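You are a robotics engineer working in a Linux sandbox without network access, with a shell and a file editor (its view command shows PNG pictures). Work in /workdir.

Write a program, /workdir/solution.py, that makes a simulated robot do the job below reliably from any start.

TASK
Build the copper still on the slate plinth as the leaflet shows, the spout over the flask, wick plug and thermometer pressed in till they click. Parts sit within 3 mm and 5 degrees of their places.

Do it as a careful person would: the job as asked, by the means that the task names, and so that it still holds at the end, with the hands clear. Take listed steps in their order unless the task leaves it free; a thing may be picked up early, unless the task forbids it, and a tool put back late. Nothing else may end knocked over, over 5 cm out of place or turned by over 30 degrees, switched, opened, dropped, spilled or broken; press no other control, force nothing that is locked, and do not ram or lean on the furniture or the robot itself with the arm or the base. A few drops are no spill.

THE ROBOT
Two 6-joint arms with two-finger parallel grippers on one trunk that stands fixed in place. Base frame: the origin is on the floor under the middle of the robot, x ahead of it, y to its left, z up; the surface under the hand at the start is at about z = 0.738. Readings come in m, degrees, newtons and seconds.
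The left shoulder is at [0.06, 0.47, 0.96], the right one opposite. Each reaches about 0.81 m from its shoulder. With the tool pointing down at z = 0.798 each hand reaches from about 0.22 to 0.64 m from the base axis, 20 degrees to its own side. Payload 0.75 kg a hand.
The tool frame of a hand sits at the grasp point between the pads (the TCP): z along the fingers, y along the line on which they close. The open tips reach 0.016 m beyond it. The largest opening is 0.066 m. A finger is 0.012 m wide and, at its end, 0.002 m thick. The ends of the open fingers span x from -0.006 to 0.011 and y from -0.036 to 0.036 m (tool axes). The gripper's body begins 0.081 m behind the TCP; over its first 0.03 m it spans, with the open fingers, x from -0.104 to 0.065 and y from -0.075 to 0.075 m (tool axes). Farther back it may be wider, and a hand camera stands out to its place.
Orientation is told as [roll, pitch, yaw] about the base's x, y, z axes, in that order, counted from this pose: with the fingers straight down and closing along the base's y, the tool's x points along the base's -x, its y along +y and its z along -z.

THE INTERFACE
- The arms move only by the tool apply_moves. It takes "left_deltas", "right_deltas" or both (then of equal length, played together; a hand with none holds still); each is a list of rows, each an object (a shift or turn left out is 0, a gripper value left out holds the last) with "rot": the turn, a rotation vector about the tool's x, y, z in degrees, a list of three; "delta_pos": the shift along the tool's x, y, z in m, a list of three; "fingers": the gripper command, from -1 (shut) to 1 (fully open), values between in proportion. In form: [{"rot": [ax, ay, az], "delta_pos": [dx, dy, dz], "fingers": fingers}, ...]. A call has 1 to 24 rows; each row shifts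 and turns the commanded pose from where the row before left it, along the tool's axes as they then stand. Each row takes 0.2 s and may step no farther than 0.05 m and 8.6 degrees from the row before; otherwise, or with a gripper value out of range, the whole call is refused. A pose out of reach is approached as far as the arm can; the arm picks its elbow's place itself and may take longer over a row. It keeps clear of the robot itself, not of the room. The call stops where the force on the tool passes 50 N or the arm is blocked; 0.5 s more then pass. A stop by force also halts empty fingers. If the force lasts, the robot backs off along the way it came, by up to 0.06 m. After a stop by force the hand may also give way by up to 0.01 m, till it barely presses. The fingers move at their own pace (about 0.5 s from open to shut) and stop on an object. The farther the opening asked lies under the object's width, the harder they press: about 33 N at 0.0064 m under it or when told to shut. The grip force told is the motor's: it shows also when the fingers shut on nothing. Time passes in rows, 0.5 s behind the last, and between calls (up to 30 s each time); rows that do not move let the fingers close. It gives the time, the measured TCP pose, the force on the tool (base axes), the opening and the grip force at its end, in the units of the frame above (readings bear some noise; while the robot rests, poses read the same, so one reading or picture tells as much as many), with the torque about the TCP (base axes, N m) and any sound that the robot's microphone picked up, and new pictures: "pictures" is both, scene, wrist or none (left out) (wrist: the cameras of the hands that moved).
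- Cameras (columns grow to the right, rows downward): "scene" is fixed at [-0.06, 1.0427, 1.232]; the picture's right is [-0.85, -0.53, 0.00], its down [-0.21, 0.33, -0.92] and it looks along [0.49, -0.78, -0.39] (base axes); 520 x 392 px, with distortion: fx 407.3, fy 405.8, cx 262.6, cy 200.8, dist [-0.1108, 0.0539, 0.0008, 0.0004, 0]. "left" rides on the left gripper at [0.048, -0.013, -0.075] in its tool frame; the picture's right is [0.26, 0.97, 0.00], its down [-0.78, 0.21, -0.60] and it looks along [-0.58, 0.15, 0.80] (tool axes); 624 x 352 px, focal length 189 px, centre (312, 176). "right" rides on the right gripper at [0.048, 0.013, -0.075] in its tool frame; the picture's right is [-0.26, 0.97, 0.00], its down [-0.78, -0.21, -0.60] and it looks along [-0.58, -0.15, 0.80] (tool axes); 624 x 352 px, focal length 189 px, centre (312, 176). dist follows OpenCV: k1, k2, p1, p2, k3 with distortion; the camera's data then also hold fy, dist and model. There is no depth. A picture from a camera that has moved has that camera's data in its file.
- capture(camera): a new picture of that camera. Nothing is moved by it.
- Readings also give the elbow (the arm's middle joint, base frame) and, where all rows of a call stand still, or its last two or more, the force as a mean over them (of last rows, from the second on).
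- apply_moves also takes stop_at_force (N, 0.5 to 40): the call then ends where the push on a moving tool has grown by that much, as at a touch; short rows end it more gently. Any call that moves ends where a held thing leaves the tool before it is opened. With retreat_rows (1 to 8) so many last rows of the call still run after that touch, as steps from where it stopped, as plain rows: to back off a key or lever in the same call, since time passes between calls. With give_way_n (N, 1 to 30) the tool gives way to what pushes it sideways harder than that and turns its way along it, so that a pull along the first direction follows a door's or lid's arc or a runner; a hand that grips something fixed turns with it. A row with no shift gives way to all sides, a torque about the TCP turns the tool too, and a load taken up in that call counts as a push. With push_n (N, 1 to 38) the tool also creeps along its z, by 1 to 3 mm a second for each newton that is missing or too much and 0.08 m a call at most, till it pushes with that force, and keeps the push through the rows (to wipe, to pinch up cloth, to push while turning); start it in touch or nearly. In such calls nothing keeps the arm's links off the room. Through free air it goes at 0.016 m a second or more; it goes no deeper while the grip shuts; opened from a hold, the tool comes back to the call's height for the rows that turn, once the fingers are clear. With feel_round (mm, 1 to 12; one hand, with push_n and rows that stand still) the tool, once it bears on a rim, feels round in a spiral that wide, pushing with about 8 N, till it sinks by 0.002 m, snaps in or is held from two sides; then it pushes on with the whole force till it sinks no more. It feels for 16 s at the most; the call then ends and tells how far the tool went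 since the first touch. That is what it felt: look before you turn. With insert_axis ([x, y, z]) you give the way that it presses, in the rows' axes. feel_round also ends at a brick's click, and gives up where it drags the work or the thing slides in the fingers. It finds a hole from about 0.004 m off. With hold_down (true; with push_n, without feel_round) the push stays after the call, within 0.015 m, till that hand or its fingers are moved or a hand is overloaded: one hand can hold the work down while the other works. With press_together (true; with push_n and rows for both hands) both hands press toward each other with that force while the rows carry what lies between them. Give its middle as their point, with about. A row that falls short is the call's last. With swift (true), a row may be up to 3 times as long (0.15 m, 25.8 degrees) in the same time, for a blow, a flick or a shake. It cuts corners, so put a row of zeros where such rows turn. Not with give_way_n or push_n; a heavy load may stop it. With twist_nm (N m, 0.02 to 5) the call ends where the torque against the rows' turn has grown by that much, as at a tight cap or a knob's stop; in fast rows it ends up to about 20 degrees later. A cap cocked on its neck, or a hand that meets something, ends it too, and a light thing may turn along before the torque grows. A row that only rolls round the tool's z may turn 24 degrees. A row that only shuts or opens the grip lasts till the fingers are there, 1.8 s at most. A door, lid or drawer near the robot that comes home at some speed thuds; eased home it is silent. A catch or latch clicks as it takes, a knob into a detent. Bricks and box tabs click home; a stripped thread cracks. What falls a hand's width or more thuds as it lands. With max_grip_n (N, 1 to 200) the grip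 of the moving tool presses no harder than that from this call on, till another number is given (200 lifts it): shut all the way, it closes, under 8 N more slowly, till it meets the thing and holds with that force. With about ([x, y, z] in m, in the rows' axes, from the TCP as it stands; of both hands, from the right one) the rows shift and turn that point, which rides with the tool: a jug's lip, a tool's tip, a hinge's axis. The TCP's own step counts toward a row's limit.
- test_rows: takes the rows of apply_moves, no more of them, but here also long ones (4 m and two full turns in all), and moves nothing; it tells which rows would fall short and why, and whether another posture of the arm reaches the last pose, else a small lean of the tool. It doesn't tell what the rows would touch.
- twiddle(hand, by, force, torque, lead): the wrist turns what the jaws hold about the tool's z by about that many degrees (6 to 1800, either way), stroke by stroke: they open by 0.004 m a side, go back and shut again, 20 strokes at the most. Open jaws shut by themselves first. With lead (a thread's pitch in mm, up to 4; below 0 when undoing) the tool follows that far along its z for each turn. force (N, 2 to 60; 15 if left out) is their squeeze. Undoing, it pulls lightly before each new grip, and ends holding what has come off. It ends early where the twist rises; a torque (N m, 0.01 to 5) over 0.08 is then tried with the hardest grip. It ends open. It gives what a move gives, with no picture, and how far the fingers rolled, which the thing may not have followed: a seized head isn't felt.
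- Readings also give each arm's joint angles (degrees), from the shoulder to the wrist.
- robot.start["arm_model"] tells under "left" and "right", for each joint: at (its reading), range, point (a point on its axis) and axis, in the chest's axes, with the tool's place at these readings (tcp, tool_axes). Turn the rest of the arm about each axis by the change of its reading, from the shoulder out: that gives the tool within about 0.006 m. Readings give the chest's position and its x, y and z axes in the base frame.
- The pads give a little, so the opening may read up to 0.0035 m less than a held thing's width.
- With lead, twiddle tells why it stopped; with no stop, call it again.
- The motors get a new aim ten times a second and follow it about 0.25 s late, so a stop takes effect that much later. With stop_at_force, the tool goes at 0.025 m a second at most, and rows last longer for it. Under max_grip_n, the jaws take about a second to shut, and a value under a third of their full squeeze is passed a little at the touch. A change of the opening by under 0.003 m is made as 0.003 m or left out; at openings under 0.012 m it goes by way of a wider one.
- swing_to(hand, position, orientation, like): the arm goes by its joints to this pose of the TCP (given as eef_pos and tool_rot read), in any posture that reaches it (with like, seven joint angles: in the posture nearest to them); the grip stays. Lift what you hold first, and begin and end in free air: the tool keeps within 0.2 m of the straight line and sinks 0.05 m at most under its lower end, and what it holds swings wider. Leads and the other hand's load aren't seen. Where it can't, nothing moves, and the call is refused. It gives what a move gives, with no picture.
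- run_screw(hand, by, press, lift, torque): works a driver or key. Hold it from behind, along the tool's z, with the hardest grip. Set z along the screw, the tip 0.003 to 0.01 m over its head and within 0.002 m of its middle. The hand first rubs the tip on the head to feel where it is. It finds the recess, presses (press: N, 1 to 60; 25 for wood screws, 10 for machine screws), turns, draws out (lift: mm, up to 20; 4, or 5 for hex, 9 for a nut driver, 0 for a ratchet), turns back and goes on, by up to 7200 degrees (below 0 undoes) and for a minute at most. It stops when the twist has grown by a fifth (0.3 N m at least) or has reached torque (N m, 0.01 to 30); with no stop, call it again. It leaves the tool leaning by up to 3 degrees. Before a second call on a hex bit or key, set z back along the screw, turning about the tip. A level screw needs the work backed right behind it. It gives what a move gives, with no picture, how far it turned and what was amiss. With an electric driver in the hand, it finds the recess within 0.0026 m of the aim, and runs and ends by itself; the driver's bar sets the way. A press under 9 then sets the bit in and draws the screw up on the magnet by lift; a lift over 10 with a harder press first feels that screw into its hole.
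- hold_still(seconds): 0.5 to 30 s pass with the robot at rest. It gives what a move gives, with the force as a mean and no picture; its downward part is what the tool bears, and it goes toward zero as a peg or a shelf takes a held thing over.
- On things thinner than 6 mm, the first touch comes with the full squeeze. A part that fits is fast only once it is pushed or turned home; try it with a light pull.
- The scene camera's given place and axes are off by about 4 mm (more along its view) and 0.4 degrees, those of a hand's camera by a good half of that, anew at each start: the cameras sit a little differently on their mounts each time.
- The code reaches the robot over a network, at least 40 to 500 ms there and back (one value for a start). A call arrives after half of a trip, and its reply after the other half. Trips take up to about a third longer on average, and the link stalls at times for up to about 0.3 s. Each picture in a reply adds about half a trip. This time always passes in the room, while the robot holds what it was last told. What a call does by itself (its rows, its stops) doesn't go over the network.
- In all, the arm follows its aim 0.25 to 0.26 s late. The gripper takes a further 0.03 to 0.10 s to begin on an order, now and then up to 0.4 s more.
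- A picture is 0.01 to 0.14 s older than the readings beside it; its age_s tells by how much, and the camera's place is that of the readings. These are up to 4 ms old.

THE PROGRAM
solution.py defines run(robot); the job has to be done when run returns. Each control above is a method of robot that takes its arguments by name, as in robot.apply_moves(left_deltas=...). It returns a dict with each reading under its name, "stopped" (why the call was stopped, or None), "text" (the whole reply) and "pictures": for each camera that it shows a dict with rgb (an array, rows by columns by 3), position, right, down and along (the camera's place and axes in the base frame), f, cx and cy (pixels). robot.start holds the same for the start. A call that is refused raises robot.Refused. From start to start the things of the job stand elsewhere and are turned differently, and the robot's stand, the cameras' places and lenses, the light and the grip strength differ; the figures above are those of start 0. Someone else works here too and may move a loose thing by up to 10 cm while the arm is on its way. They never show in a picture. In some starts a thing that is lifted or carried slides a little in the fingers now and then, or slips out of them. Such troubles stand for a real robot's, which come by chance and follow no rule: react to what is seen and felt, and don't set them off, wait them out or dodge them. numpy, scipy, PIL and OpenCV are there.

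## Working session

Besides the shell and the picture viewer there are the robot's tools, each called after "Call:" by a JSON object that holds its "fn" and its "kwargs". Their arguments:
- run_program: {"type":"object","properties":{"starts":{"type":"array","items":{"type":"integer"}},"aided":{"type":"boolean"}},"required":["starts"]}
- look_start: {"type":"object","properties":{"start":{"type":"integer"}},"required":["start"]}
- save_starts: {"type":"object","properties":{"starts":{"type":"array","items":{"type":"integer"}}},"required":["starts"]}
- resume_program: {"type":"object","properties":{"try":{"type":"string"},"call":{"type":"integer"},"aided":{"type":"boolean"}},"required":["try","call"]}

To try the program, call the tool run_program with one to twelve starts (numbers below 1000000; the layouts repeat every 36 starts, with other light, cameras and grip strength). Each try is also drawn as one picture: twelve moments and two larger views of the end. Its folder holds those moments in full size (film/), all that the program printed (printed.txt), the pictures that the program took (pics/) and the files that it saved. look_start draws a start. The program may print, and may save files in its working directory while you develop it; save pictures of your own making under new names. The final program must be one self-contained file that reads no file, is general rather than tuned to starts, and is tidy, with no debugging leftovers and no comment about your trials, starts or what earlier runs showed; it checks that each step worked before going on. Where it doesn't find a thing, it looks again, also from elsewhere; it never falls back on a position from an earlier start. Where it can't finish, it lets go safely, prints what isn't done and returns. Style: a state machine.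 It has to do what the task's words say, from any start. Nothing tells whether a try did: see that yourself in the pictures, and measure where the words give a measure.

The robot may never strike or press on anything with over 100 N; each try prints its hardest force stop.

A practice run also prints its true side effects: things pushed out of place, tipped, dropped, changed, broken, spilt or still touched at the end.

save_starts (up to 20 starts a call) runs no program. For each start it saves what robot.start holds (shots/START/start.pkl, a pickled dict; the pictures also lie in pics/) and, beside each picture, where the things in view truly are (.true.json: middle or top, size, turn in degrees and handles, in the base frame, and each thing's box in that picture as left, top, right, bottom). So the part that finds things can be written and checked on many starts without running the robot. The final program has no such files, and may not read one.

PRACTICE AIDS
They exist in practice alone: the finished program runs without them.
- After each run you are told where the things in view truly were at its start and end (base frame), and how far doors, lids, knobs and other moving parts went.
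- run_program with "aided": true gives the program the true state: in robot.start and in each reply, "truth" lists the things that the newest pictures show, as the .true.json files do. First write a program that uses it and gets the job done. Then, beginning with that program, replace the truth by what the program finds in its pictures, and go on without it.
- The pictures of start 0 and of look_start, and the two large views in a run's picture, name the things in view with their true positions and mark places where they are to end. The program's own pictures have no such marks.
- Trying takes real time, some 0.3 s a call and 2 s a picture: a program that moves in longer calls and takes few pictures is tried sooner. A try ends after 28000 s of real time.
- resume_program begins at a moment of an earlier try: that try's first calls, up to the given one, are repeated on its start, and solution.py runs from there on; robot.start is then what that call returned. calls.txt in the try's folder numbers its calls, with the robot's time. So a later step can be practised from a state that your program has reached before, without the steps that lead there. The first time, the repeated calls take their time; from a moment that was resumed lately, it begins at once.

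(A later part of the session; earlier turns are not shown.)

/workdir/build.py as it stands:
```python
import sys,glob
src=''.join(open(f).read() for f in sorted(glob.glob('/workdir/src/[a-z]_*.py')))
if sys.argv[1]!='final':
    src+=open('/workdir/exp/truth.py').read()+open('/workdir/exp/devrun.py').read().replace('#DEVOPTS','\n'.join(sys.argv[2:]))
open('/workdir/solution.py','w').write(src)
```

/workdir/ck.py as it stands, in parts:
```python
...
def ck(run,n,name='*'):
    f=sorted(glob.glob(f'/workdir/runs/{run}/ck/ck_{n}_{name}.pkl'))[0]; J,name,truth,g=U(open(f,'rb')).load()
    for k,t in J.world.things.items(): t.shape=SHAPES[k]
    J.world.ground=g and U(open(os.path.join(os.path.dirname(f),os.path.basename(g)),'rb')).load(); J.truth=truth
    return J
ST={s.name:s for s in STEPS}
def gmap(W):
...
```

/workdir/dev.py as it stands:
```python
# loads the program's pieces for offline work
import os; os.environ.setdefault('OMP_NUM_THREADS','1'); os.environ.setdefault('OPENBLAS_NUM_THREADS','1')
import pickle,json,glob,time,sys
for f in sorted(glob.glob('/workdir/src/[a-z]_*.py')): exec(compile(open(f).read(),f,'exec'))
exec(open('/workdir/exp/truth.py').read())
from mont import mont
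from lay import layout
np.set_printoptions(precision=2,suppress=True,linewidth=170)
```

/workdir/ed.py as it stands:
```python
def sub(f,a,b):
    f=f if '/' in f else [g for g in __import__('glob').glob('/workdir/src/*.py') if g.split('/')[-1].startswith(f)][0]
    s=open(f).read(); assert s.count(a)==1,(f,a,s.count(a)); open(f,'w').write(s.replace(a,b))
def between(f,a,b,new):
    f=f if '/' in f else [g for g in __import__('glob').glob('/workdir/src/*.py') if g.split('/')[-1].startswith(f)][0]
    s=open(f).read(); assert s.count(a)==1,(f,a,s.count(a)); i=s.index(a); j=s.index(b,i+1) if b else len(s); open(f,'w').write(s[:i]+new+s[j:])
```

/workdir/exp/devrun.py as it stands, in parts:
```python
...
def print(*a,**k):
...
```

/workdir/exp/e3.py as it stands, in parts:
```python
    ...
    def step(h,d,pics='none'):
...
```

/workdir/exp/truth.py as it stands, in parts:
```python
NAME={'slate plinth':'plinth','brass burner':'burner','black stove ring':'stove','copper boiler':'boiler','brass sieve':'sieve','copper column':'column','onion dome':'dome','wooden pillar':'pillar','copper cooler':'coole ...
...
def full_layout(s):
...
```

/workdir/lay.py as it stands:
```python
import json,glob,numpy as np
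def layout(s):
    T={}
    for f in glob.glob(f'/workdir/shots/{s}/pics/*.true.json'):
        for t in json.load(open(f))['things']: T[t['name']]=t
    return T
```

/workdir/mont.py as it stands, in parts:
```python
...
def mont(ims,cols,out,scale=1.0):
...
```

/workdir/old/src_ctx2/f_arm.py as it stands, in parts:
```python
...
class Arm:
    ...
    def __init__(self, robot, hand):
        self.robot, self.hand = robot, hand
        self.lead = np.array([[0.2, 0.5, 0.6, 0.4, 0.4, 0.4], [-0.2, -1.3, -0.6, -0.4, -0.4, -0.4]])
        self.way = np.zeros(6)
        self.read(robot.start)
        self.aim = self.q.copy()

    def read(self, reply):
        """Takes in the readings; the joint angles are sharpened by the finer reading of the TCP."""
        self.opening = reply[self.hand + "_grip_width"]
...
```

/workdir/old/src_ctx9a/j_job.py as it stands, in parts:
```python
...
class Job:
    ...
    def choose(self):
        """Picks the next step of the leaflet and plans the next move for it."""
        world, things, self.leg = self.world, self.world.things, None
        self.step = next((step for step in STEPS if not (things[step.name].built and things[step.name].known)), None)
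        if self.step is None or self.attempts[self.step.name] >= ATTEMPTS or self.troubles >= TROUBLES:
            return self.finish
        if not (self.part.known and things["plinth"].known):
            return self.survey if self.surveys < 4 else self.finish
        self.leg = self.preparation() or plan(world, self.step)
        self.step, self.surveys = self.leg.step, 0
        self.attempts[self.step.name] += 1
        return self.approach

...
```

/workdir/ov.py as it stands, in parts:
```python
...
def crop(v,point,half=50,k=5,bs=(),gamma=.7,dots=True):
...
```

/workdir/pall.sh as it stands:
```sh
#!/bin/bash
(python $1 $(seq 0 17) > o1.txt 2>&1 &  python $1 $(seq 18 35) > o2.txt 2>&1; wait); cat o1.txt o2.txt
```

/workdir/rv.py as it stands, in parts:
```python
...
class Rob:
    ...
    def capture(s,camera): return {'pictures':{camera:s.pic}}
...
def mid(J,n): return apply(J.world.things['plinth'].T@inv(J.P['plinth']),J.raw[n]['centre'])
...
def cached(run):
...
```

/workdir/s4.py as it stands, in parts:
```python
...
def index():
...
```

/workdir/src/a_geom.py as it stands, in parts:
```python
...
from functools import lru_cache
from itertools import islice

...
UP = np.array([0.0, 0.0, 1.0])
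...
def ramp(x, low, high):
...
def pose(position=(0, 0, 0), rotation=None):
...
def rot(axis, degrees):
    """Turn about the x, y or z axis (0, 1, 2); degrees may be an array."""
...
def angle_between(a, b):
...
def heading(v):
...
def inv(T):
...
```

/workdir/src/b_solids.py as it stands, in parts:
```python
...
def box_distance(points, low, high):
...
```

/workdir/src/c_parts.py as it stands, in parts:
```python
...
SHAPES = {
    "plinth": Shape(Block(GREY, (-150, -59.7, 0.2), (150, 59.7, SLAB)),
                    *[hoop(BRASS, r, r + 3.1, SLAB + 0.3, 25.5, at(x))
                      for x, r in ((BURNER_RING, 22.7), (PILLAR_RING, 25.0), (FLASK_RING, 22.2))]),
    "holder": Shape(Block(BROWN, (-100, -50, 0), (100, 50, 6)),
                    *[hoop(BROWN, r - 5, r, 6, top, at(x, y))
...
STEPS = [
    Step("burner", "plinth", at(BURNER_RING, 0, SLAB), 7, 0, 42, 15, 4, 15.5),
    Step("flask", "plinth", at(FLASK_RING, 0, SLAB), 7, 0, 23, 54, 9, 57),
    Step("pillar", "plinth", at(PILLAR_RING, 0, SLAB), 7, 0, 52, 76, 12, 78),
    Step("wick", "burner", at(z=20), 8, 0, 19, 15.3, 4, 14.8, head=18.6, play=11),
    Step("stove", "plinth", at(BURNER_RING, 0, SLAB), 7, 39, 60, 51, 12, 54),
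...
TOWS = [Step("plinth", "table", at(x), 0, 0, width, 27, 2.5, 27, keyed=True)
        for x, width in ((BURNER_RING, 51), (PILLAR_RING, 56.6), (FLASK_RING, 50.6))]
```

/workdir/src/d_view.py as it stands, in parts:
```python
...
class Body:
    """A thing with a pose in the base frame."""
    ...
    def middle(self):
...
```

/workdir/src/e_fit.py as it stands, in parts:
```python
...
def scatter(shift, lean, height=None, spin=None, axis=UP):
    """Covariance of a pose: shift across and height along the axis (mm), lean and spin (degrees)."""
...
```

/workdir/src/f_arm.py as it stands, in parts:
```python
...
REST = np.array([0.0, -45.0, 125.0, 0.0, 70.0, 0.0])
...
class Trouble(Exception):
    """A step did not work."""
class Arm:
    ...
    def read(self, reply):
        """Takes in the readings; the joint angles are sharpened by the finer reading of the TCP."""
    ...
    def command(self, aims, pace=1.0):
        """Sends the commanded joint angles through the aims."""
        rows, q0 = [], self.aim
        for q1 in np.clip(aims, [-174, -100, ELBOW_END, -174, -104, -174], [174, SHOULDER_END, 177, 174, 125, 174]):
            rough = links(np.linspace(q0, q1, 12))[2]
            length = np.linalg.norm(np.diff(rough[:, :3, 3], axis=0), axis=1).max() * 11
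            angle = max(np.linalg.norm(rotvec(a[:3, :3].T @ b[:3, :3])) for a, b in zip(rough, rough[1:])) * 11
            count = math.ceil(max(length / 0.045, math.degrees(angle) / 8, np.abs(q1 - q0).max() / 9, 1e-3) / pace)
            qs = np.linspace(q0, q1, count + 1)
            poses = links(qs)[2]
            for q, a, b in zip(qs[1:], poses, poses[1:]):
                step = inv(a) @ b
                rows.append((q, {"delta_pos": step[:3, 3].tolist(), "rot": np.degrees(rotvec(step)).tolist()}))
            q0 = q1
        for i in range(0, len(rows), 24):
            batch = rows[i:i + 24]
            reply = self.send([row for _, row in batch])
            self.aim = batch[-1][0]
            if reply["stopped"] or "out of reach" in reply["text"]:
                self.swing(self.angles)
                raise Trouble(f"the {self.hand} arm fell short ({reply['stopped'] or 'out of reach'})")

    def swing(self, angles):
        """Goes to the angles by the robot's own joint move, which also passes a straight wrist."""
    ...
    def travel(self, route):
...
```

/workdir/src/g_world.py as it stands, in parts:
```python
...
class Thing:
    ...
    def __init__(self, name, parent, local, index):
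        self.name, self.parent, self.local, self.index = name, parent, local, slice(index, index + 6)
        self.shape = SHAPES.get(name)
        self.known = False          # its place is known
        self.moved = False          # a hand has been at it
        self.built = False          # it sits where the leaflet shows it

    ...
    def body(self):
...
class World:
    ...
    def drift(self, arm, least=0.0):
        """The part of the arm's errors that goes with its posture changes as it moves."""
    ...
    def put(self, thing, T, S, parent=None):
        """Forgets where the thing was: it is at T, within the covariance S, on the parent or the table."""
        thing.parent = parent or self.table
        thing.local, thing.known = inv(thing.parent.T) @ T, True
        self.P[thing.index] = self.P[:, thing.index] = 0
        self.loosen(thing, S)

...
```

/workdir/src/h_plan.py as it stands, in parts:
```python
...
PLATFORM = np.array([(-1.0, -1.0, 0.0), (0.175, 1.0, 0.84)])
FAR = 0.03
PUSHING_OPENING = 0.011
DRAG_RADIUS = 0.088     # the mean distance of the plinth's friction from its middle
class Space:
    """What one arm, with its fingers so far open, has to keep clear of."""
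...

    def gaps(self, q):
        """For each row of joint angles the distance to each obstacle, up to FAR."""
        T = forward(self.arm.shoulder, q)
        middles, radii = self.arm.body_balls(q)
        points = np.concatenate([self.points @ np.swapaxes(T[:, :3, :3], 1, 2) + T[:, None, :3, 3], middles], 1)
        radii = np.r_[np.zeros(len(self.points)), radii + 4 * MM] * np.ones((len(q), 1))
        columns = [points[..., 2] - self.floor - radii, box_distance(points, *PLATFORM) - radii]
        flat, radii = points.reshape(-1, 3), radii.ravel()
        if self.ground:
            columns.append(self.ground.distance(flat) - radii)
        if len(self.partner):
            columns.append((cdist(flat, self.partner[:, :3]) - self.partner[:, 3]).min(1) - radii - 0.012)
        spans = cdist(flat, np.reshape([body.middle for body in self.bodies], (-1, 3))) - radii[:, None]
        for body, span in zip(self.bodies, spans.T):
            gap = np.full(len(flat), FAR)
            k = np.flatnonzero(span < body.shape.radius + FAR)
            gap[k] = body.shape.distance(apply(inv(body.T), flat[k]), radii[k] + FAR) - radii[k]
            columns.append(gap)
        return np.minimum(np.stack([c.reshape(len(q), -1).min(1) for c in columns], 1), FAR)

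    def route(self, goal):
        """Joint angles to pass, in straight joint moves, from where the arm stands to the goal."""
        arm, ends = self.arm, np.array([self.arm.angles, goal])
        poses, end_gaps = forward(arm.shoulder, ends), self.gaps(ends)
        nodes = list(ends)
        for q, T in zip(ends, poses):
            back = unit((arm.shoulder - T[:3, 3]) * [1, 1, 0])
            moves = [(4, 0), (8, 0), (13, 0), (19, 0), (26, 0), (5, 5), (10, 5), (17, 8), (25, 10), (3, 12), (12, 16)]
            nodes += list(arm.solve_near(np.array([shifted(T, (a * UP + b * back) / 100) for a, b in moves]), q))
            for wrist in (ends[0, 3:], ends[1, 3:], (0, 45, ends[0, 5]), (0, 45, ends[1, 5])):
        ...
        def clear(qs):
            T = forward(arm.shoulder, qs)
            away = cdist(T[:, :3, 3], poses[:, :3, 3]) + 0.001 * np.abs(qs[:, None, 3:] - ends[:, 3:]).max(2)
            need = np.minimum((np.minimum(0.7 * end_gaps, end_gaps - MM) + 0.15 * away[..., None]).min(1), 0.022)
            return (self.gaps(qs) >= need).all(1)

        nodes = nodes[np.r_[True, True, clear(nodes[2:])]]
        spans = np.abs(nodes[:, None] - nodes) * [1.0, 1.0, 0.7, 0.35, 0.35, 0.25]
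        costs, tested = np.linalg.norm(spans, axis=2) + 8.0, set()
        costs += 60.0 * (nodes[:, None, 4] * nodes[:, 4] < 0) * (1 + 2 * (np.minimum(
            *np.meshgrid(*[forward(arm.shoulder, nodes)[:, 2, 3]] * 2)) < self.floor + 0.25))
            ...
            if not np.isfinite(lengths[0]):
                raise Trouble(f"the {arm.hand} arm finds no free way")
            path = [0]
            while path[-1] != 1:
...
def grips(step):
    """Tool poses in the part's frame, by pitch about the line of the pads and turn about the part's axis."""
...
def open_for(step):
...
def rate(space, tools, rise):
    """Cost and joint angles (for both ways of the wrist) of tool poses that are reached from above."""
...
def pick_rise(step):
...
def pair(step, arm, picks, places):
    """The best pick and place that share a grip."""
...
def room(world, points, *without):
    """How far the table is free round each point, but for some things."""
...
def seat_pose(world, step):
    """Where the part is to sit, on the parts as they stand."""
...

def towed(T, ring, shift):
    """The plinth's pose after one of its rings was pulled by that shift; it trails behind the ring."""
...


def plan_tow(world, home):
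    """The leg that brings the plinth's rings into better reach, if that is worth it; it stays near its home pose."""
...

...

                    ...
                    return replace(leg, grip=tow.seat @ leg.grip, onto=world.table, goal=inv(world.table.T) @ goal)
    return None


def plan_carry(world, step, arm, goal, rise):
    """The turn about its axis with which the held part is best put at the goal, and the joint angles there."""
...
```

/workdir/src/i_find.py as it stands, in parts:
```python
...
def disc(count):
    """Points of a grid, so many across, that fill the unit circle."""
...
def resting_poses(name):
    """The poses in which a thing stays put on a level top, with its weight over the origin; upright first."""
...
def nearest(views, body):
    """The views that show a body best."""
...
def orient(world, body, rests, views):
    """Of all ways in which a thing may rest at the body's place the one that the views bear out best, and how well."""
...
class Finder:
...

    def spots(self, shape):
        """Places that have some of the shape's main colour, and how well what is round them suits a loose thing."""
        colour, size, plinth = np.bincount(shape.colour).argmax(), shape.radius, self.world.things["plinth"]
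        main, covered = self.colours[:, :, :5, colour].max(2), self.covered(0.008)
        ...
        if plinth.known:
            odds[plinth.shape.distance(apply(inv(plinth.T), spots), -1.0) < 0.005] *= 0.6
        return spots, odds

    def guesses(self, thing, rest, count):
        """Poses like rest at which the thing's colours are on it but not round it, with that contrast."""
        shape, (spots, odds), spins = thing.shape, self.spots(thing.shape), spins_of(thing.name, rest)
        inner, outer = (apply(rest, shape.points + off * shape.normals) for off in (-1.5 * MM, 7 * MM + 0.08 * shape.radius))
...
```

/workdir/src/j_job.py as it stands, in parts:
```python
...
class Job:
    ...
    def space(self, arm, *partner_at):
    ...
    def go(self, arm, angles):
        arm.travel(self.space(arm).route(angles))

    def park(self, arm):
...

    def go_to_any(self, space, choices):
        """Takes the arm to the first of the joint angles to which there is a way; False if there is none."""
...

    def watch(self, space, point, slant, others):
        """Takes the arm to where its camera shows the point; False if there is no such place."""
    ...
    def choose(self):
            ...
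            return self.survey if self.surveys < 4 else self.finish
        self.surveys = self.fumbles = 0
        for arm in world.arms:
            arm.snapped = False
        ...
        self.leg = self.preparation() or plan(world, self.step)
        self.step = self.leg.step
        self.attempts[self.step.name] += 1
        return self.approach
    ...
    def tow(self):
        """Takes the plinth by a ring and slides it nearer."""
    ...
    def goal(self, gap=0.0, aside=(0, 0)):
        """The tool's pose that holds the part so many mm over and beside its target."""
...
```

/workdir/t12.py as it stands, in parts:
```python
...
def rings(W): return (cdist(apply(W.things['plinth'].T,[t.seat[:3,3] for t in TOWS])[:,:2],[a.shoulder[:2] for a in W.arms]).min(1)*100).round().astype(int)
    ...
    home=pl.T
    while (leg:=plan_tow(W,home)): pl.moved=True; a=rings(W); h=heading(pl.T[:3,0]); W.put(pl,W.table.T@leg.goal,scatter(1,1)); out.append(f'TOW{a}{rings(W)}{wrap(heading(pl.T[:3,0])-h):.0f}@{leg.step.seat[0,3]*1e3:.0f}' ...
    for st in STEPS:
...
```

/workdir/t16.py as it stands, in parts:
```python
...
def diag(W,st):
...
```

```bash
cd /workdir && grep -n "find therm\|^inspect" runs/024_start41/dev.txt | head -14 | cut -c1-170; grep -n "find pipe" runs/024_start41/dev.txt | sed -n 2,7p | cut -c1-170; cat rv.py; python - <<'EOF'
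from dev import *
A=np.array([[T[0,3],T[1,3]] for s in range(36) for n,T in full_layout(s).items()])
print(A.min(0),A.max(0),np.percentile(A,[2,98],axis=0))
for n,T in full_layout(5).items(): print(n,T[:2,3],end='; ')
EOF
```

```text
45:   find thermometer no  33,20@61,70t90 24,22@40,-46t90*11mm 28,15@59,70t49 2s
49:   find thermometer no  27,20@61,70t90 26,19@59,70t49 24,18@38,-45t49*8mm 2s
51:inspect  call 50 t=71 real=124
59:   find thermometer no  25,28@38,-45t90*5mm 32,14@47,11t90 25,16@59,70t49 2s
63:   find thermometer no  25,31@38,-46t90*3mm 27,22@59,70t49 32,15@48,11t90 2s
64:inspect  call 56 t=116 real=169
72:   find thermometer no  23,25@59,70t49 31,21@38,-46t49*6mm 25,18@48,9t49 4s
73:inspect  call 64 t=146 real=189
80:   find thermometer no  30,20@38,-46t49*6mm 43,20@61,71t90 28,14@48,11t90 5s
81:inspect  call 70 t=166 real=207
89:   find thermometer no  45,17@61,71t90 32,21@38,-46t49*5mm 21,18@35,23t49 5s
90:inspect  call 78 t=193 real=230
98:   find thermometer no  46,14@61,71t49 30,20@39,-45t49*5mm 33,17@61,70t90 6s
548:   find thermometer no  23,25@59,70t49 23,23@39,-46t90*8mm 27,17@48,9t49 2s
547:   find pipe no  32,47@19,60t0 36,42@19,54t0 35,35@18,39t0 33,22@33,52t95 34,21@46,-37t92*16mm 29,17@39,55t92 12s
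557:   find pipe no  30,32@18,31t0 28,32@18,23t0 26,19@19,40t0 35,46@45,-36t95*2mm 41,22@45,-34t95*13mm 30,21@51,60t95 14s
569:   find pipe no  24,33@18,32t0 24,31@18,24t0 24,19@19,56t0 33,21@34,52t92 35,21@46,-34t95*12mm 30,18@51,61t92 15s
580:   find pipe no  27,32@18,33t0 27,28@18,35t0 24,29@18,26t0 37,22@47,-35t95*17mm 30,20@34,53t92 32,15@40,67t95 17s
590:   find pipe no  24,31@18,31t0 24,29@19,52t0 25,24@18,39t0 35,20@47,-35t95*16mm 31,19@28,57t95 32,17@39,55t92 17s
601:   find pipe no  24,21@18,55t0 27,18@25,60t0 23,18@62,25t0 34,19@47,-35t95*17mm 30,20@28,57t95 33,18@51,61t92 16s
# replay of the surveys of a dev run
from ov import *
class Rob:
    def __init__(s,k): s.start=pickle.load(open(f'/workdir/shots/{k%36}/start.pkl','rb'))
    def capture(s,camera): return {'pictures':{camera:s.pic}}
def raw_views(run,which=0):
    if os.path.exists(f'/workdir/runs/{run}/survey.pkl'): return pickle.load(open(f'/workdir/runs/{run}/survey.pkl','rb'))['views']
    L=[pickle.load(open(f,'rb')) for f in sorted(glob.glob(f'/workdir/runs/{run}/sv/*.pkl'))]; G=[[]]
    for l in L:
        if G[-1] and G[-1][-1]['hand']=='right' and l['hand']=='left': G.append([])
        G[-1].append(l)
    return G[which]
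def replay(run,which=0):
    k=int(run.split('start')[1]); R=Rob(k); J=Job(R); W=J.world; seen=set()
    for v in raw_views(run,which):
        for a,q,o in zip(W.arms,v['q'],v['opening']): a.q=q; a.opening=o; a.correct(0)
        arm=W.arms[v['hand']=='right']; R.pic=pic(v)
        if arm.hand not in seen: seen.add(arm.hand); W.measure_mount(arm)
        J.views.append(W.picture(arm))
    J.surveys=1; J.P=full_layout(k); J.raw={NAME[n]:t for s in (k%36,) for n,t in layout(s).items() if n in NAME}
    for v in raw_views(run,which):
        if v['truth']: J.P.update(true_poses(v['truth'])); J.raw.update({NAME[t['name']]:t for t in v['truth'] if t['name'] in NAME})
    return J
def mid(J,n): return apply(J.world.things['plinth'].T@inv(J.P['plinth']),J.raw[n]['centre'])
def solve(J):
    s=J.calibrate
    while s.__name__ in('calibrate','review','search'): V=J.views; s=s()
    J.views=V; return s.__name__
def cached(run):
    J=replay(run); W=J.world; f=f'/workdir/cache/{run}.pkl'
    if os.path.exists(f):
        P,cams,tab=pickle.load(open(f,'rb')); W.table.local=tab
        for v,c in zip(J.views,cams): v.camera=c
        for n,T in P.items(): W.put(W.things[n],T,scatter(1,1))
        for a in W.arms: a.hue=table_hue([v for v in J.views if v.arm is a],W.floor)
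        for v in J.views: judge_colours(v,W.floor)
    else:
        solve(J); pickle.dump(({n:t.T for n,t in W.things.items() if t.known},[v.camera for v in J.views],W.table.T),open(f,'wb'))
    return J
RUNS=[f'017_start{k}' for k in (38,39,41,42,43,46,52,53,55,57,60,67)]+[f'018_start{k}' for k in (0,5,9,12)]
if __name__=='__main__':
    ims=[]
    for a in sys.argv[1:]:
        run,n=a.split(':'); J=cached(run); m=mid(J,n); b=Body(n,SHAPES[n],pose(m-SHAPES[n].middle)); h=50 if n=='flask' else 33
        for v in nearest(J.views,b):
            ims.append(label(crop(v,m,h,200//h//2,gamma=.9),run[4:])); rgb=v.rgb
            v.rgb=(v.colours[...,[WHITE,TABLE,GREY]]*255).astype(np.uint8); ims.append(crop(v,m,h,200//h//2,gamma=1)); v.rgb=rgb
    mont(ims,8,'v/o.png')
[ 0.2  -0.54] [0.75 0.53] [[ 0.23 -0.48]
 [ 0.68  0.4 ]]
plinth [ 0.52 -0.04]; burner [0.36 0.09]; stove [0.36 0.23]; boiler [0.52 0.4 ]; sieve [ 0.31 -0.05]; column [0.29 0.32]; dome [0.35 0.44]; pillar [ 0.26 -0.24]; cooler [ 0.22 -0.33]; coil [ 0.39 -0.03]; flask [ 0.32 -0.33]; pipe [ 0.46 -0.28]; wick [ 0.58 -0.31]; thermometer [ 0.34 -0.45]; holder [ 0.43 -0.34]; 
```

```bash
cd /workdir && cat ov.py | head -50; python - <<'EOF'
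from dev import *
print([ (k,v) for k,v in layout(5).items() if 'therm' in k or 'knurl' in k])
L=pickle.load(open('runs/024_start41/log.pkl','rb'))
s=set()
for n,name,k,r in L:
    for t in r.get('truth') or []:
        if NAME.get(t['name'])=='thermometer': s.add(str((t['centre'],t['tilt'],t['yaw'],t['size'])))
print(s)
for T in resting_poses('thermometer'): print(angle_between(T[:3,2],UP),T[2,3])
EOF
grep -n '"thermometer"' -A4 src/c_* | head -12
```

```text
from dev import *
def pic(l): return dict(l['pic'],rgb=cv2.imdecode(l['pic']['rgb'],1))
def looks(run): return [pickle.load(open(f,'rb')) for f in sorted(glob.glob(sorted(glob.glob(f'/workdir/runs/{run}')+glob.glob(f'/workdir/runs/{run}_*'))[0]+'/looks/*.pkl'))]
def mkview(l):
    v=View(pic(l),l['camera']); c=cv2.imdecode(l['clear'],0)
    v.clear=np.minimum(cv2.distanceTransform(c,cv2.DIST_L2,3),99); v.ridges*= (v.clear>3)[...,None].astype(np.int16)
    return v
def bodies(l): return [Body(n,SHAPES[n],T) for n,T in l['bodies'].items()]
def crop(v,point,half=50,k=5,bs=(),gamma=.7,dots=True):
    uv=v.pixels(apply(inv(v.camera),point)); x,y=np.round(uv).astype(int)
    pad=cv2.copyMakeBorder(v.rgb,400,400,400,400,cv2.BORDER_CONSTANT)
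    x=int(np.clip(x,-300,900)); y=int(np.clip(y,-300,650))
    im=pad[y+400-half:y+400+half,x+400-half:x+400+half]
    im=cv2.resize((255*(im[:,:,::-1]/255.)**gamma).astype(np.uint8),None,fx=k,fy=k,interpolation=cv2.INTER_CUBIC)
    if dots:
      for b in bs:
        e=Edges(v,b,[o for o in bs if o is not b]); s=e.support(v)
        for (a,c),q in zip((e.uv-[x-half,y-half]+.5)*k-.5,s): cv2.circle(im,(int(round(a)),int(round(c))),1 if k>3 else 0,(255,255,0) if q>.4 else (255,0,255),-1)
    return im[::-1,::-1].copy()
def label(im,t):
    cv2.putText(im,str(t),(3,14),0,.5,(0,255,255)); return im
if __name__=='__main__':
    run,name,half,k=sys.argv[1],sys.argv[2],int(sys.argv[3]),int(sys.argv[4]); ns=[int(a) for a in sys.argv[5:] if a.isdigit()]
    L=looks(run); ims=[]
    for l in L:
        if l['n'] in ns:
            v=mkview(l); bs=bodies(l); p=[b for b in bs if b.name==name][0].middle
            if 'both' in sys.argv: ims.append(label(crop(v,p,half,k,bs,dots=False),l['n']))
            ims.append(label(crop(v,p,half,k,bs,dots='raw' not in sys.argv),l['n']))
    mont(ims,max(1,1600//(2*half*k)),'v/o.png')
[('round thermometer', {'name': 'round thermometer', 'centre': [0.357, -0.454, 0.764], 'size': [0.032, 0.032, 0.027], 'yaw': 171.0, 'tilt': 90, 'foot_top_z': [0.742, 0.787]})]
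{'([0.382, -0.454, 0.764], 90, 174.0, [0.032, 0.032, 0.027])'}
0.0 0.0
49.00000000000001 0.002234467848706744
90.0 0.016
180.0 0.0268
53:    "thermometer": Shape(Lathe(GREY, [(0, 0), (2.9, 0), (2.9, 15), (16, 15), (16, 25), (15.1, 26.7), (0, 26.7)]),
54-                         Lathe(WHITE, [(0, 26), (14, 26), (14, 26.8), (0, 26.8)], rims=False, limbs=False), spacing=2),
55-}
56-KEYED = ("plinth", "holder", "cooler", "pipe")       # the things that are not round
57-PIPE_IN_HOLDER = at(-60, 25, 12)
--
106:    Step("thermometer", "pipe", at(z=69.5), 12.5, 0, 32, 20.5, 9, 21.5, head=26.7),
107-]
108-ORDER = {step.name: number for number, step in enumerate(STEPS)}
109-# The plinth can be towed by any of its rings; here the seat is that ring's place.
110-TOWS = [Step("plinth", "table", at(x), 0, 0, width, 27, 2.5, 27, keyed=True)
```

```bash
cd /workdir && python - <<'EOF'
import re
s=open('rv.py').read()
s=s.replace("    def capture(s,camera): return {'pictures':{camera:s.pic}}\n","World.shoot=lambda s,arm:([s.drift(a) for a in s.arms],s.robot.pic)[1]\n")
open('rv.py','w').write(s)
EOF
cat > z.py <<'EOF'
from rv import *
J=cached('024_start41'); W=J.world; n='thermometer'
m=mid(J,n); print(m,W.things[n].known)
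rests=resting_poses(n)
b=Body(n,SHAPES[n],pose(m-SHAPES[n].middle)); V=nearest(J.views,b)
for r in (rests,rests[2:3]):
    o,s=orient(W,b,r,V); print(o.middle,heading(o.T[:3,2]),angle_between(o.T[:3,2],UP),s)
ims=[]
for v in V:
    ims+= [crop(v,m,25,6,gamma=.9),crop(v,m,25,6,[o],gamma=.9)]
mont(ims,4,'v/o.png')
EOF
python z.py
```

```text
[ 0.39 -0.46  0.76] False
[ 0.39 -0.46  0.75] -108.05927854769301 49.00000000000001 0.23002414783525427
[ 0.39 -0.46  0.76] -86.91528354198026 90.0 0.3531397695585492
```

View /workdir/v/o.png

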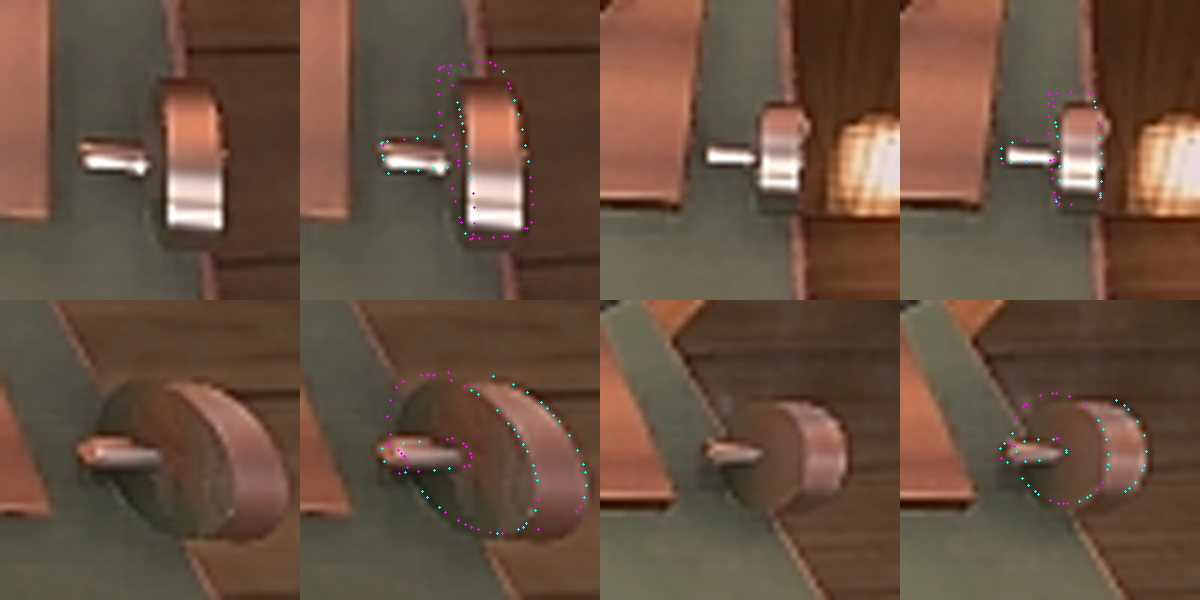

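```bash
cd /workdir && cp -r src old/src_ctx10a && cat > e.py <<'EOF'
from ed import *
sub('f_','''                self.swing(self.angles)
                raise Trouble(f"the {self.hand} arm fell''','''                self.aim = self.q
                with suppress(Trouble):
                    self.swing(self.angles)
                raise Trouble(f"the {self.hand} arm fell''')
sub('h_','''box_distance(points, *PLATFORM) - radii]
''','''box_distance(points, *PLATFORM) - radii,
                   (np.linalg.norm(points - self.arm.shoulder, axis=2) - radii)[:, :-4] - SHOULDER_RADIUS]
''')
sub('h_','FAR = 0.03\n','SHOULDER_RADIUS = 0.095\nFAR = 0.03\n')
sub('h_','''    def route(self, goal):
        """Joint angles to pass, in straight joint moves, from where the arm stands to the goal."""''','''    def route(self, goal, care=1.0):
        """Joint angles to pass, in straight joint moves, from where the arm stands to the goal; care scales the clearance."""''')
sub('h_','''+ 0.15 * away[..., None]).min(1), 0.022)''','''+ 0.15 * care * away[..., None]).min(1), 0.022 * care)''')
sub('j_','''        arm.travel(self.space(arm).route(angles))
''','''        """Takes the arm to the joint angles. Where it is hemmed in, the other arm makes room, or less clearance has to do."""
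        other = self.world.other(arm)
        for care in (1.0, 0.3):
            if self.go_to_any(self.space(arm), [angles], care):
                return
            if not other.load and self.go_to_any(self.space(other), [REST], care) and self.go_to_any(self.space(arm), [angles], care):
                return
        raise Trouble(f"the {arm.hand} arm finds no free way")
''')
between('j_','    def go_to_any(','    def watch(','''    def go_to_any(self, space, choices, care=1.0):
        """Takes the arm to the first of the joint angles to which there is a way; False if there is none."""
        for q in islice(choices, 12):
            route = space.route(q, care)
            if route is not None:
                space.arm.travel(route)
                return True
        return False

''')
sub('h_','''                raise Trouble(f"the {arm.hand} arm finds no free way")
''','''                return None
''')
sub('h_','''to the goal; care scales the clearance."""''','''to the goal, if there is a way.

        The clearance that is kept goes with care."""''')
sub('j_','''        self.surveys = self.fumbles = 0
''','''        self.fumbles = 0
''')
sub('j_','''        self.step = self.leg.step
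''','''        self.step, self.surveys = self.leg.step, 0
''')
sub('i_','''    def spots(self, shape):
        """Places that have some of the shape's main colour, and how well what is round them suits a loose thing."""
        colour, size, plinth = np.bincount(shape.colour).argmax(), shape.radius, self.world.things["plinth"]''','''    def spots(self, thing):
        """Places that have some of the thing's main colour, and how well what is round them suits it."""
        colour, size, plinth = np.bincount(thing.shape.colour).argmax(), thing.shape.radius, self.world.things["plinth"]''')
sub('i_','''-1.0) < 0.005] *= 0.6
        return spots, odds
''','''-1.0) < 0.005] *= 0.6
            to_any, to_last = (cdist(spots[:, :2], [body.middle[:2] for body in bodies]).min(1)
                               for bodies in (self.world.bodies() + [thing.body] * thing.found, [thing.body]))
            odds *= (1 - 0.55 * ramp(to_any, 0.16, 0.26)) * (1 - 0.3 * thing.found * ramp(to_last, 0.13, 0.2))
        return spots, odds * ramp(spots[:, 0] - PLATFORM[1, 0], 0.005, 0.02)
''')
sub('i_','self.spots(thing.shape)','self.spots(thing)')
sub('g_','''        self.known = False          # its place is known
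''','''        self.found = False          # it has been found once
        self.known = False          # its place is known now
''')
sub('g_','thing.local, thing.known = inv(thing.parent.T) @ T, True','thing.local, thing.known, thing.found = inv(thing.parent.T) @ T, True, True')
sub('./ck.py','t.shape=SHAPES[k]','t.shape=SHAPES[k]; t.found=getattr(t,"found",t.known)')
EOF
python e.py; ls runs/024_start57/ck | sort -t_ -k2 -n | sed -n 1,22p | tr '\n' ' '; ./ds.sh 024_start57 | cut -c1-400; cat > z.py <<'EOF'
from t12 import *
from ck import ck
J=ck('024_start57',81,'choose'); W=J.world; pl=W.things['plinth']; home=W.table.T@J.home
print(rings(W),pl.T[:3,3],heading(pl.T[:3,0]),home[:3,3],heading(home[:3,0]))
print([[round(rate(Space(W, arm, open_for(tow), W.bodies()), pl.T @ tow.seat @ grips(tow), pick_rise(tow))[0].min(),1) for arm in W.arms] for tow in TOWS])
print(plan_tow(W,home))
EOF
python z.py; python t12.py 21
```

```text
ck_0_begin.pkl ck_6_survey.pkl ck_50_calibrate.pkl ck_50_inspect.pkl ck_50_review.pkl ck_50_search.pkl ground_50.pkl ck_57_approach.pkl ck_57_choose.pkl ck_57_search.pkl ground_57.pkl ck_61_tow.pkl ck_81_approach.pkl ck_81_choose.pkl ck_85_grasp.pkl ck_92_lift.pkl ck_94_carry.pkl ck_98_set_down.pkl ck_105_release.pkl ck_108_check.pkl ck_109_approach.pkl ck_109_choose.pkl == 024_start57
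surv@6 no-wick no-wick insp@50 | plin@57R>tc1 | burn@81L>tc11 | burn@109Rc9 t0 s0.9 p0.9 e0.8 | flas@158Rc1 t0 s0.2 p0.2 e0.3 | pill@209Rc2 t0 s0.4 p0.4 e0.4 <TROUBLE 254 choose no grip takes the wick to its place> surv@254 <TROUBLE 300 choose no grip takes the wick to its place> surv@300 <TROUBLE 344 choose no grip takes the wick to its place> surv@344 <TROUBLE 388 choose no grip takes the wick t
[74 63 56] [ 0.6  -0.09  0.73] -160.51255292365667 [ 0.64 -0.07  0.73] -156.17009306948455
[[np.float64(inf), np.float64(6.3)], [np.float64(inf), np.float64(0.9)], [np.float64(6.1), np.float64(0.5)]]
None
21 TOW[78 66 59][73 62 55]-5@108R12(1) TOW[73 62 55][73 63 57]-21@-85R46(10) wick:R-88(11)R46(8) 44s
```

```bash
cd /workdir && cat > e.py <<'EOF'
from ed import *
between('h_','def towed(','def plan_carry(','''def flat(points):
    """The x and y of points as complex numbers."""
    return points[..., 0] + 1j * points[..., 1]


def towed(places, rings, shifts):
    """The plinth's places (middle and direction, both flat) after each ring was pulled by each shift; it trails behind."""
    middle, way, rings = places[..., 0, None, None], places[..., 1, None, None], rings[:, None]
    pin = middle + rings * way + shifts
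    for _ in range(6):
        way = way * np.exp(1j * (shifts / way).imag * rings / (DRAG_RADIUS ** 2 + rings ** 2) / 6)
    return np.stack([pin - rings * way, way], -1)


def plan_tow(world, home):
    """The first of one or two legs that bring the plinth's rings into better reach, if that is worth it.

    The plinth stays near its home pose."""
    plinth, rings = world.things["plinth"], np.array([tow.seat[0, 3] for tow in TOWS])
    now, home, outline = flat(plinth.T.T[[3, 0]]), flat(home.T[[3, 0]]), flat(plinth.shape.solids[0].creases[::5])

    def hardship(places, leeway=1.0):
        reach = np.min([abs(places[..., :1] + places[..., 1:] * rings - flat(arm.shoulder)) for arm in world.arms], axis=0)
        reach[..., 0] += 0.03 * ramp(reach[..., 0] - reach[..., 1], 0.08, 0.12)     # the hand has to come round the pillar
        strayed = np.maximum(abs(places[..., 0] - home[0]) / 0.044, abs(np.angle(places[..., 1] / home[1], True)) / 26)
        return np.where(strayed > leeway, np.inf, np.sum((np.maximum(reach - [0.62, 0.63, 0.64], 0) / 0.02) ** 2, -1))

    def room_round(places):
        points = places[..., :1] + places[..., 1:] * outline
        return room(world, np.c_[points.real.ravel(), points.imag.ravel(), np.zeros(points.size)], plinth).reshape(points.shape)

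    def fits(places):
        return (room_round(places) > np.minimum(room_round(now) - 0.002, 0.012)).all(-1)

    picks = [[rate(Space(world, arm, open_for(tow), world.bodies()), plinth.T @ tow.seat @ grips(tow), pick_rise(tow))
              for arm in world.arms] for tow in TOWS]
    handy = np.array([[cost.min() < 5.5 for cost, _ in both] for both in picks])
    firsts = towed(now, rings, 0.08 * flat(disc(33)))
    which, shift = np.nonzero(handy.any(1)[:, None] & np.isfinite(hardship(firsts)) & fits(firsts) & fits((firsts + now) / 2))
    firsts, shifts = firsts[which, shift], 0.08 * flat(disc(11))
    seconds = towed(firsts, rings[handy.any(1)], shifts)
    costs = hardship(seconds) + 4 * (shifts != 0) + 0.02 * hardship(firsts)[:, None, None]
    worth = costs < hardship(now, 1.08) - (3 if plinth.moved else 10)
    worth[worth] = fits(seconds[worth])
    costs = costs.min((1, 2), where=worth, initial=np.inf)
    for k in np.argsort(costs)[:min(np.isfinite(costs).sum(), 30)]:
        tow, (middle, way) = TOWS[which[k]], firsts[k]
        goal = pose([middle.real, middle.imag, world.floor], rot(2, np.angle(way, True)))
        for arm, pick in compress(zip(world.arms, picks[which[k]]), handy[which[k]]):
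            space = Space(world, arm, open_for(tow), world.bodies(plinth))
            leg = pair(tow, arm, pick, rate(space, goal @ tow.seat @ grips(tow), pick_rise(tow)))
            if np.isfinite(leg.cost) and np.abs(leg.place - leg.pick).max() < 60:
                return replace(leg, grip=tow.seat @ leg.grip, onto=world.table, goal=inv(world.table.T) @ goal)
    return None


''')
sub('a_','import islice','import compress, islice')
s=open('/workdir/src/h_plan.py').read()
i=s.index('    def gaps'); j=s.index('    def route')
open('/workdir/src/h_plan.py','w').write(s[:i]+s[i:j].replace('flat','spots')+s[j:])
sub('./t12.py','while (leg:=plan_tow(W,home)): ','while len(out)<5 and (leg:=plan_tow(W,home)): ')
EOF
python e.py; python z.py | tail -3 | cut -c1-100; time ./pall.sh t12.py
```

```text
[74 63 56] [ 0.6  -0.09  0.73] -160.51255292365667 [ 0.64 -0.07  0.73] -156.17009306948455
Traceback (most recent call last):
  File "/workdir/t12.py", line 28, in <module>
    while len(out)<5 and (leg:=plan_tow(W,home)): pl.moved=True; a=rings(W); h=heading(pl.T[:3,0]); W.put(pl,W.table.T@leg.goal,scatter(1,1)); out.append(f'TOW{a}{rings(W)}{wrap(heading(pl.T[:3,0])-h):.0f}@{leg.step.seat[0,3]*1e3:.0f}'+tell(leg))
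                               ~~~~~~~~^^^^^^^^
  File "/workdir/src/h_plan.py", line 336, in plan_tow
    picks = [[rate(Space(world, arm, open_for(tow), world.bodies()), plinth.T @ tow.seat @ grips(tow), pick_rise(tow))
              ~~~~^^^^^^^^^^^^^^^^^^^^^^^^^^^^^^^^^^^^^^^^^^^^^^^^^^^^^^^^^^^^^^^^^^^^^^^^^^^^^^^^^^^^^^^^^^^^^^^^^^^^
  File "/workdir/src/h_plan.py", line 141, in rate
    gaps = space.gaps(q[k])
  File "/workdir/src/h_plan.py", line 43, in gaps
    k = np.spotsnonzero(span < body.shape.radius + FAR)
        ^^^^^^^^^^^^^^^
AttributeError: module 'numpy' has no attribute 'spotsnonzero'. Did you mean: 'flatnonzero'?
Traceback (most recent call last):
  File "/workdir/t12.py", line 28, in <module>
    while len(out)<5 and (leg:=plan_tow(W,home)): pl.moved=True; a=rings(W); h=heading(pl.T[:3,0]); W.put(pl,W.table.T@leg.goal,scatter(1,1)); out.append(f'TOW{a}{rings(W)}{wrap(heading(pl.T[:3,0])-h):.0f}@{leg.step.seat[0,3]*1e3:.0f}'+tell(leg))
                               ~~~~~~~~^^^^^^^^
  File "/workdir/src/h_plan.py", line 336, in plan_tow
    picks = [[rate(Space(world, arm, open_for(tow), world.bodies()), plinth.T @ tow.seat @ grips(tow), pick_rise(tow))
              ~~~~^^^^^^^^^^^^^^^^^^^^^^^^^^^^^^^^^^^^^^^^^^^^^^^^^^^^^^^^^^^^^^^^^^^^^^^^^^^^^^^^^^^^^^^^^^^^^^^^^^^^
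  File "/workdir/src/h_plan.py", line 141, in rate
    gaps = space.gaps(q[k])
  File "/workdir/src/h_plan.py", line 43, in gaps
    k = np.spotsnonzero(span < body.shape.radius + FAR)
        ^^^^^^^^^^^^^^^
AttributeError: module 'numpy' has no attribute 'spotsnonzero'. Did you mean: 'flatnonzero'?Traceback (most recent call last):
  File "/workdir/z.py", line 5, in <module>
    print([[round(rate(Space(W, arm, open_for(tow), W.bodies()), pl.T @ tow.seat @ grips(tow), pick_rise(tow))[0].min(),1) for arm in W.arms] for tow in TOWS])
                  ~~~~^^^^^^^^^^^^^^^^^^^^^^^^^^^^^^^^^^^^^^^^^^^^^^^^^^^^^^^^^^^^^^^^^^^^^^^^^^^^^^^^^^^^^^^^
  File "/workdir/src/h_plan.py", line 141, in rate
    gaps = space.gaps(q[k])
  File "/workdir/src/h_plan.py", line 43, in gaps
    k = np.spotsnonzero(span < body.shape.radius + FAR)
        ^^^^^^^^^^^^^^^
    raise AttributeError(f"module {__name__!r} has no attribute {attr!r}")
AttributeError: module 'numpy' has no attribute 'spotsnonzero'. Did you mean: 'flatnonzero'?

real	0m0.423s
user	0m0.752s
sys	0m0.086s
```

```bash
cd /workdir && sed -i 's/spotsnonzero/flatnonzero/' src/h_*; python z.py 2>&1 | tail -3 | cut -c1-100;  time ./pall.sh t12.py 2>&1 | cut -c1-220 | grep -v '^[0-9]*  [0-9]*s$' | tail -40
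```

```text
[74 63 56] [ 0.6  -0.09  0.73] -160.51255292365667 [ 0.64 -0.07  0.73] -156.17009306948455
[[np.float64(inf), np.float64(6.3)], [np.float64(inf), np.float64(0.9)], [np.float64(6.1), np.float6
None
2 TOW[61 72 79][59 69 75]-10@-85L46(6) TOW[59 69 75][58 67 74]-9@35R36(2) burn:FAIL wick:Re179(11)R55(5) stov:FAIL 32s
3 TOW[60 71 78][58 68 75]-11@35R46(5) TOW[58 68 75][58 66 71]-14@-85R12(1) 29s
6 TOW[62 72 78][62 70 76]14@-85L24(1) TOW[62 70 76][60 67 71]12@35L36(4) 48s
10 pipe:R36(11)HR70(8) 44s
15 TOW[71 62 57][64 59 56]-18@-85L46(9) 21s
16 wick:R130(12)L55(6)R24(2) 31s
17 TOW[72 62 56][66 59 55]-23@-85R46(5) boil:FAIL colu:Ls55(11)R36(3) 34s
19 TOW[58 70 77][55 66 74]-8@35R36(3) TOW[55 66 74][54 65 72]-15@-85R0(1) wick:Re-174(11)R55(5) 30s
20 TOW[59 69 75][56 65 70]-10@35R36(3) 23s
21 TOW[78 66 59][76 66 60]-21@108R12(1) TOW[76 66 60][74 63 56]11@35R24(2) TOW[74 63 56][73 63 58]-15@108R12(1) wick:R92(11)R55(8) 61s
22 wick:R100(10)L46(5) 24s
24 wick:R-100(9)R-45(5) 30s
28 TOW[70 64 62][64 62 62]-13@-85R36(3) pipe:R12(6)HR36(4) 41s
30 [pill:ASIDE wick R-56(9)] 27s
31 [dome:ASIDE ther L12(4)] 38s
32 burn:L12(10)R46(8) wick:R92(13)L46(11) 41s
real	8m17.883s
user	15m59.360s
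sys	0m3.671s
```

```bash
cd /workdir && cat > z.py <<'EOF'
from t16 import *
from ck import gmap,label
J=ck('024_start57',57,'choose'); W=J.world; pl=W.things['plinth']; home=pl.T; ims=[gmap(W)]
while len(ims)<5 and (leg:=plan_tow(W,home)):
    pl.moved=True; W.put(pl,W.table.T@leg.goal,scatter(1,1)); print(rings(W),leg.step.seat[0,3],(pl.T-home)[:2,3]*1e3,heading(pl.T[:3,0])-heading(home[:3,0])); ims.append(gmap(W))
for st in STEPS[:3]: W.put(W.things[st.name],seat_pose(W,st),scatter(1,1))
print(diag(W,ST['wick']))
mont([i[20:,80:270] for i in ims],4,'v/o.png',2)
EOF
python z.py
```

```text
[76 64 57] 0.035 [ -2.26 -35.71] 7.9486197013630715
[74 63 56] 0.108 [-27.38 -31.22] -4.1562572808001335
[74 64 59] 0.108 [-36.1   -5.34] 334.70745091722506
wick [ 0.41 -0.04  0.74] PICK lok2:-100,100,115,130 rok1:-100,-88,-76,84,92,100,115,130
  PLACE l- rok5:-56,46,55,63,70
```

View /workdir/v/o.png

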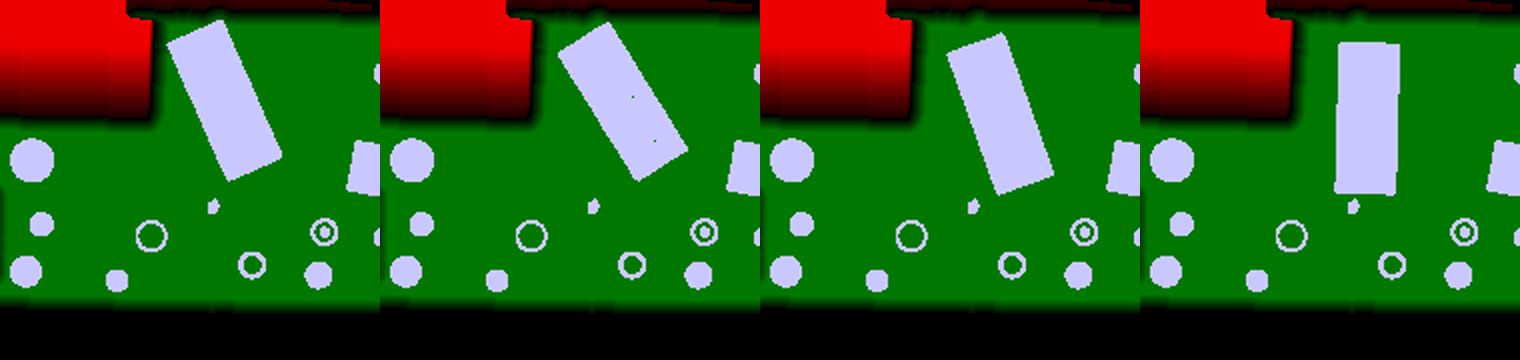

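```bash
cd /workdir && python build.py dev && python -c "import solution"
```

```text
(no output)
```

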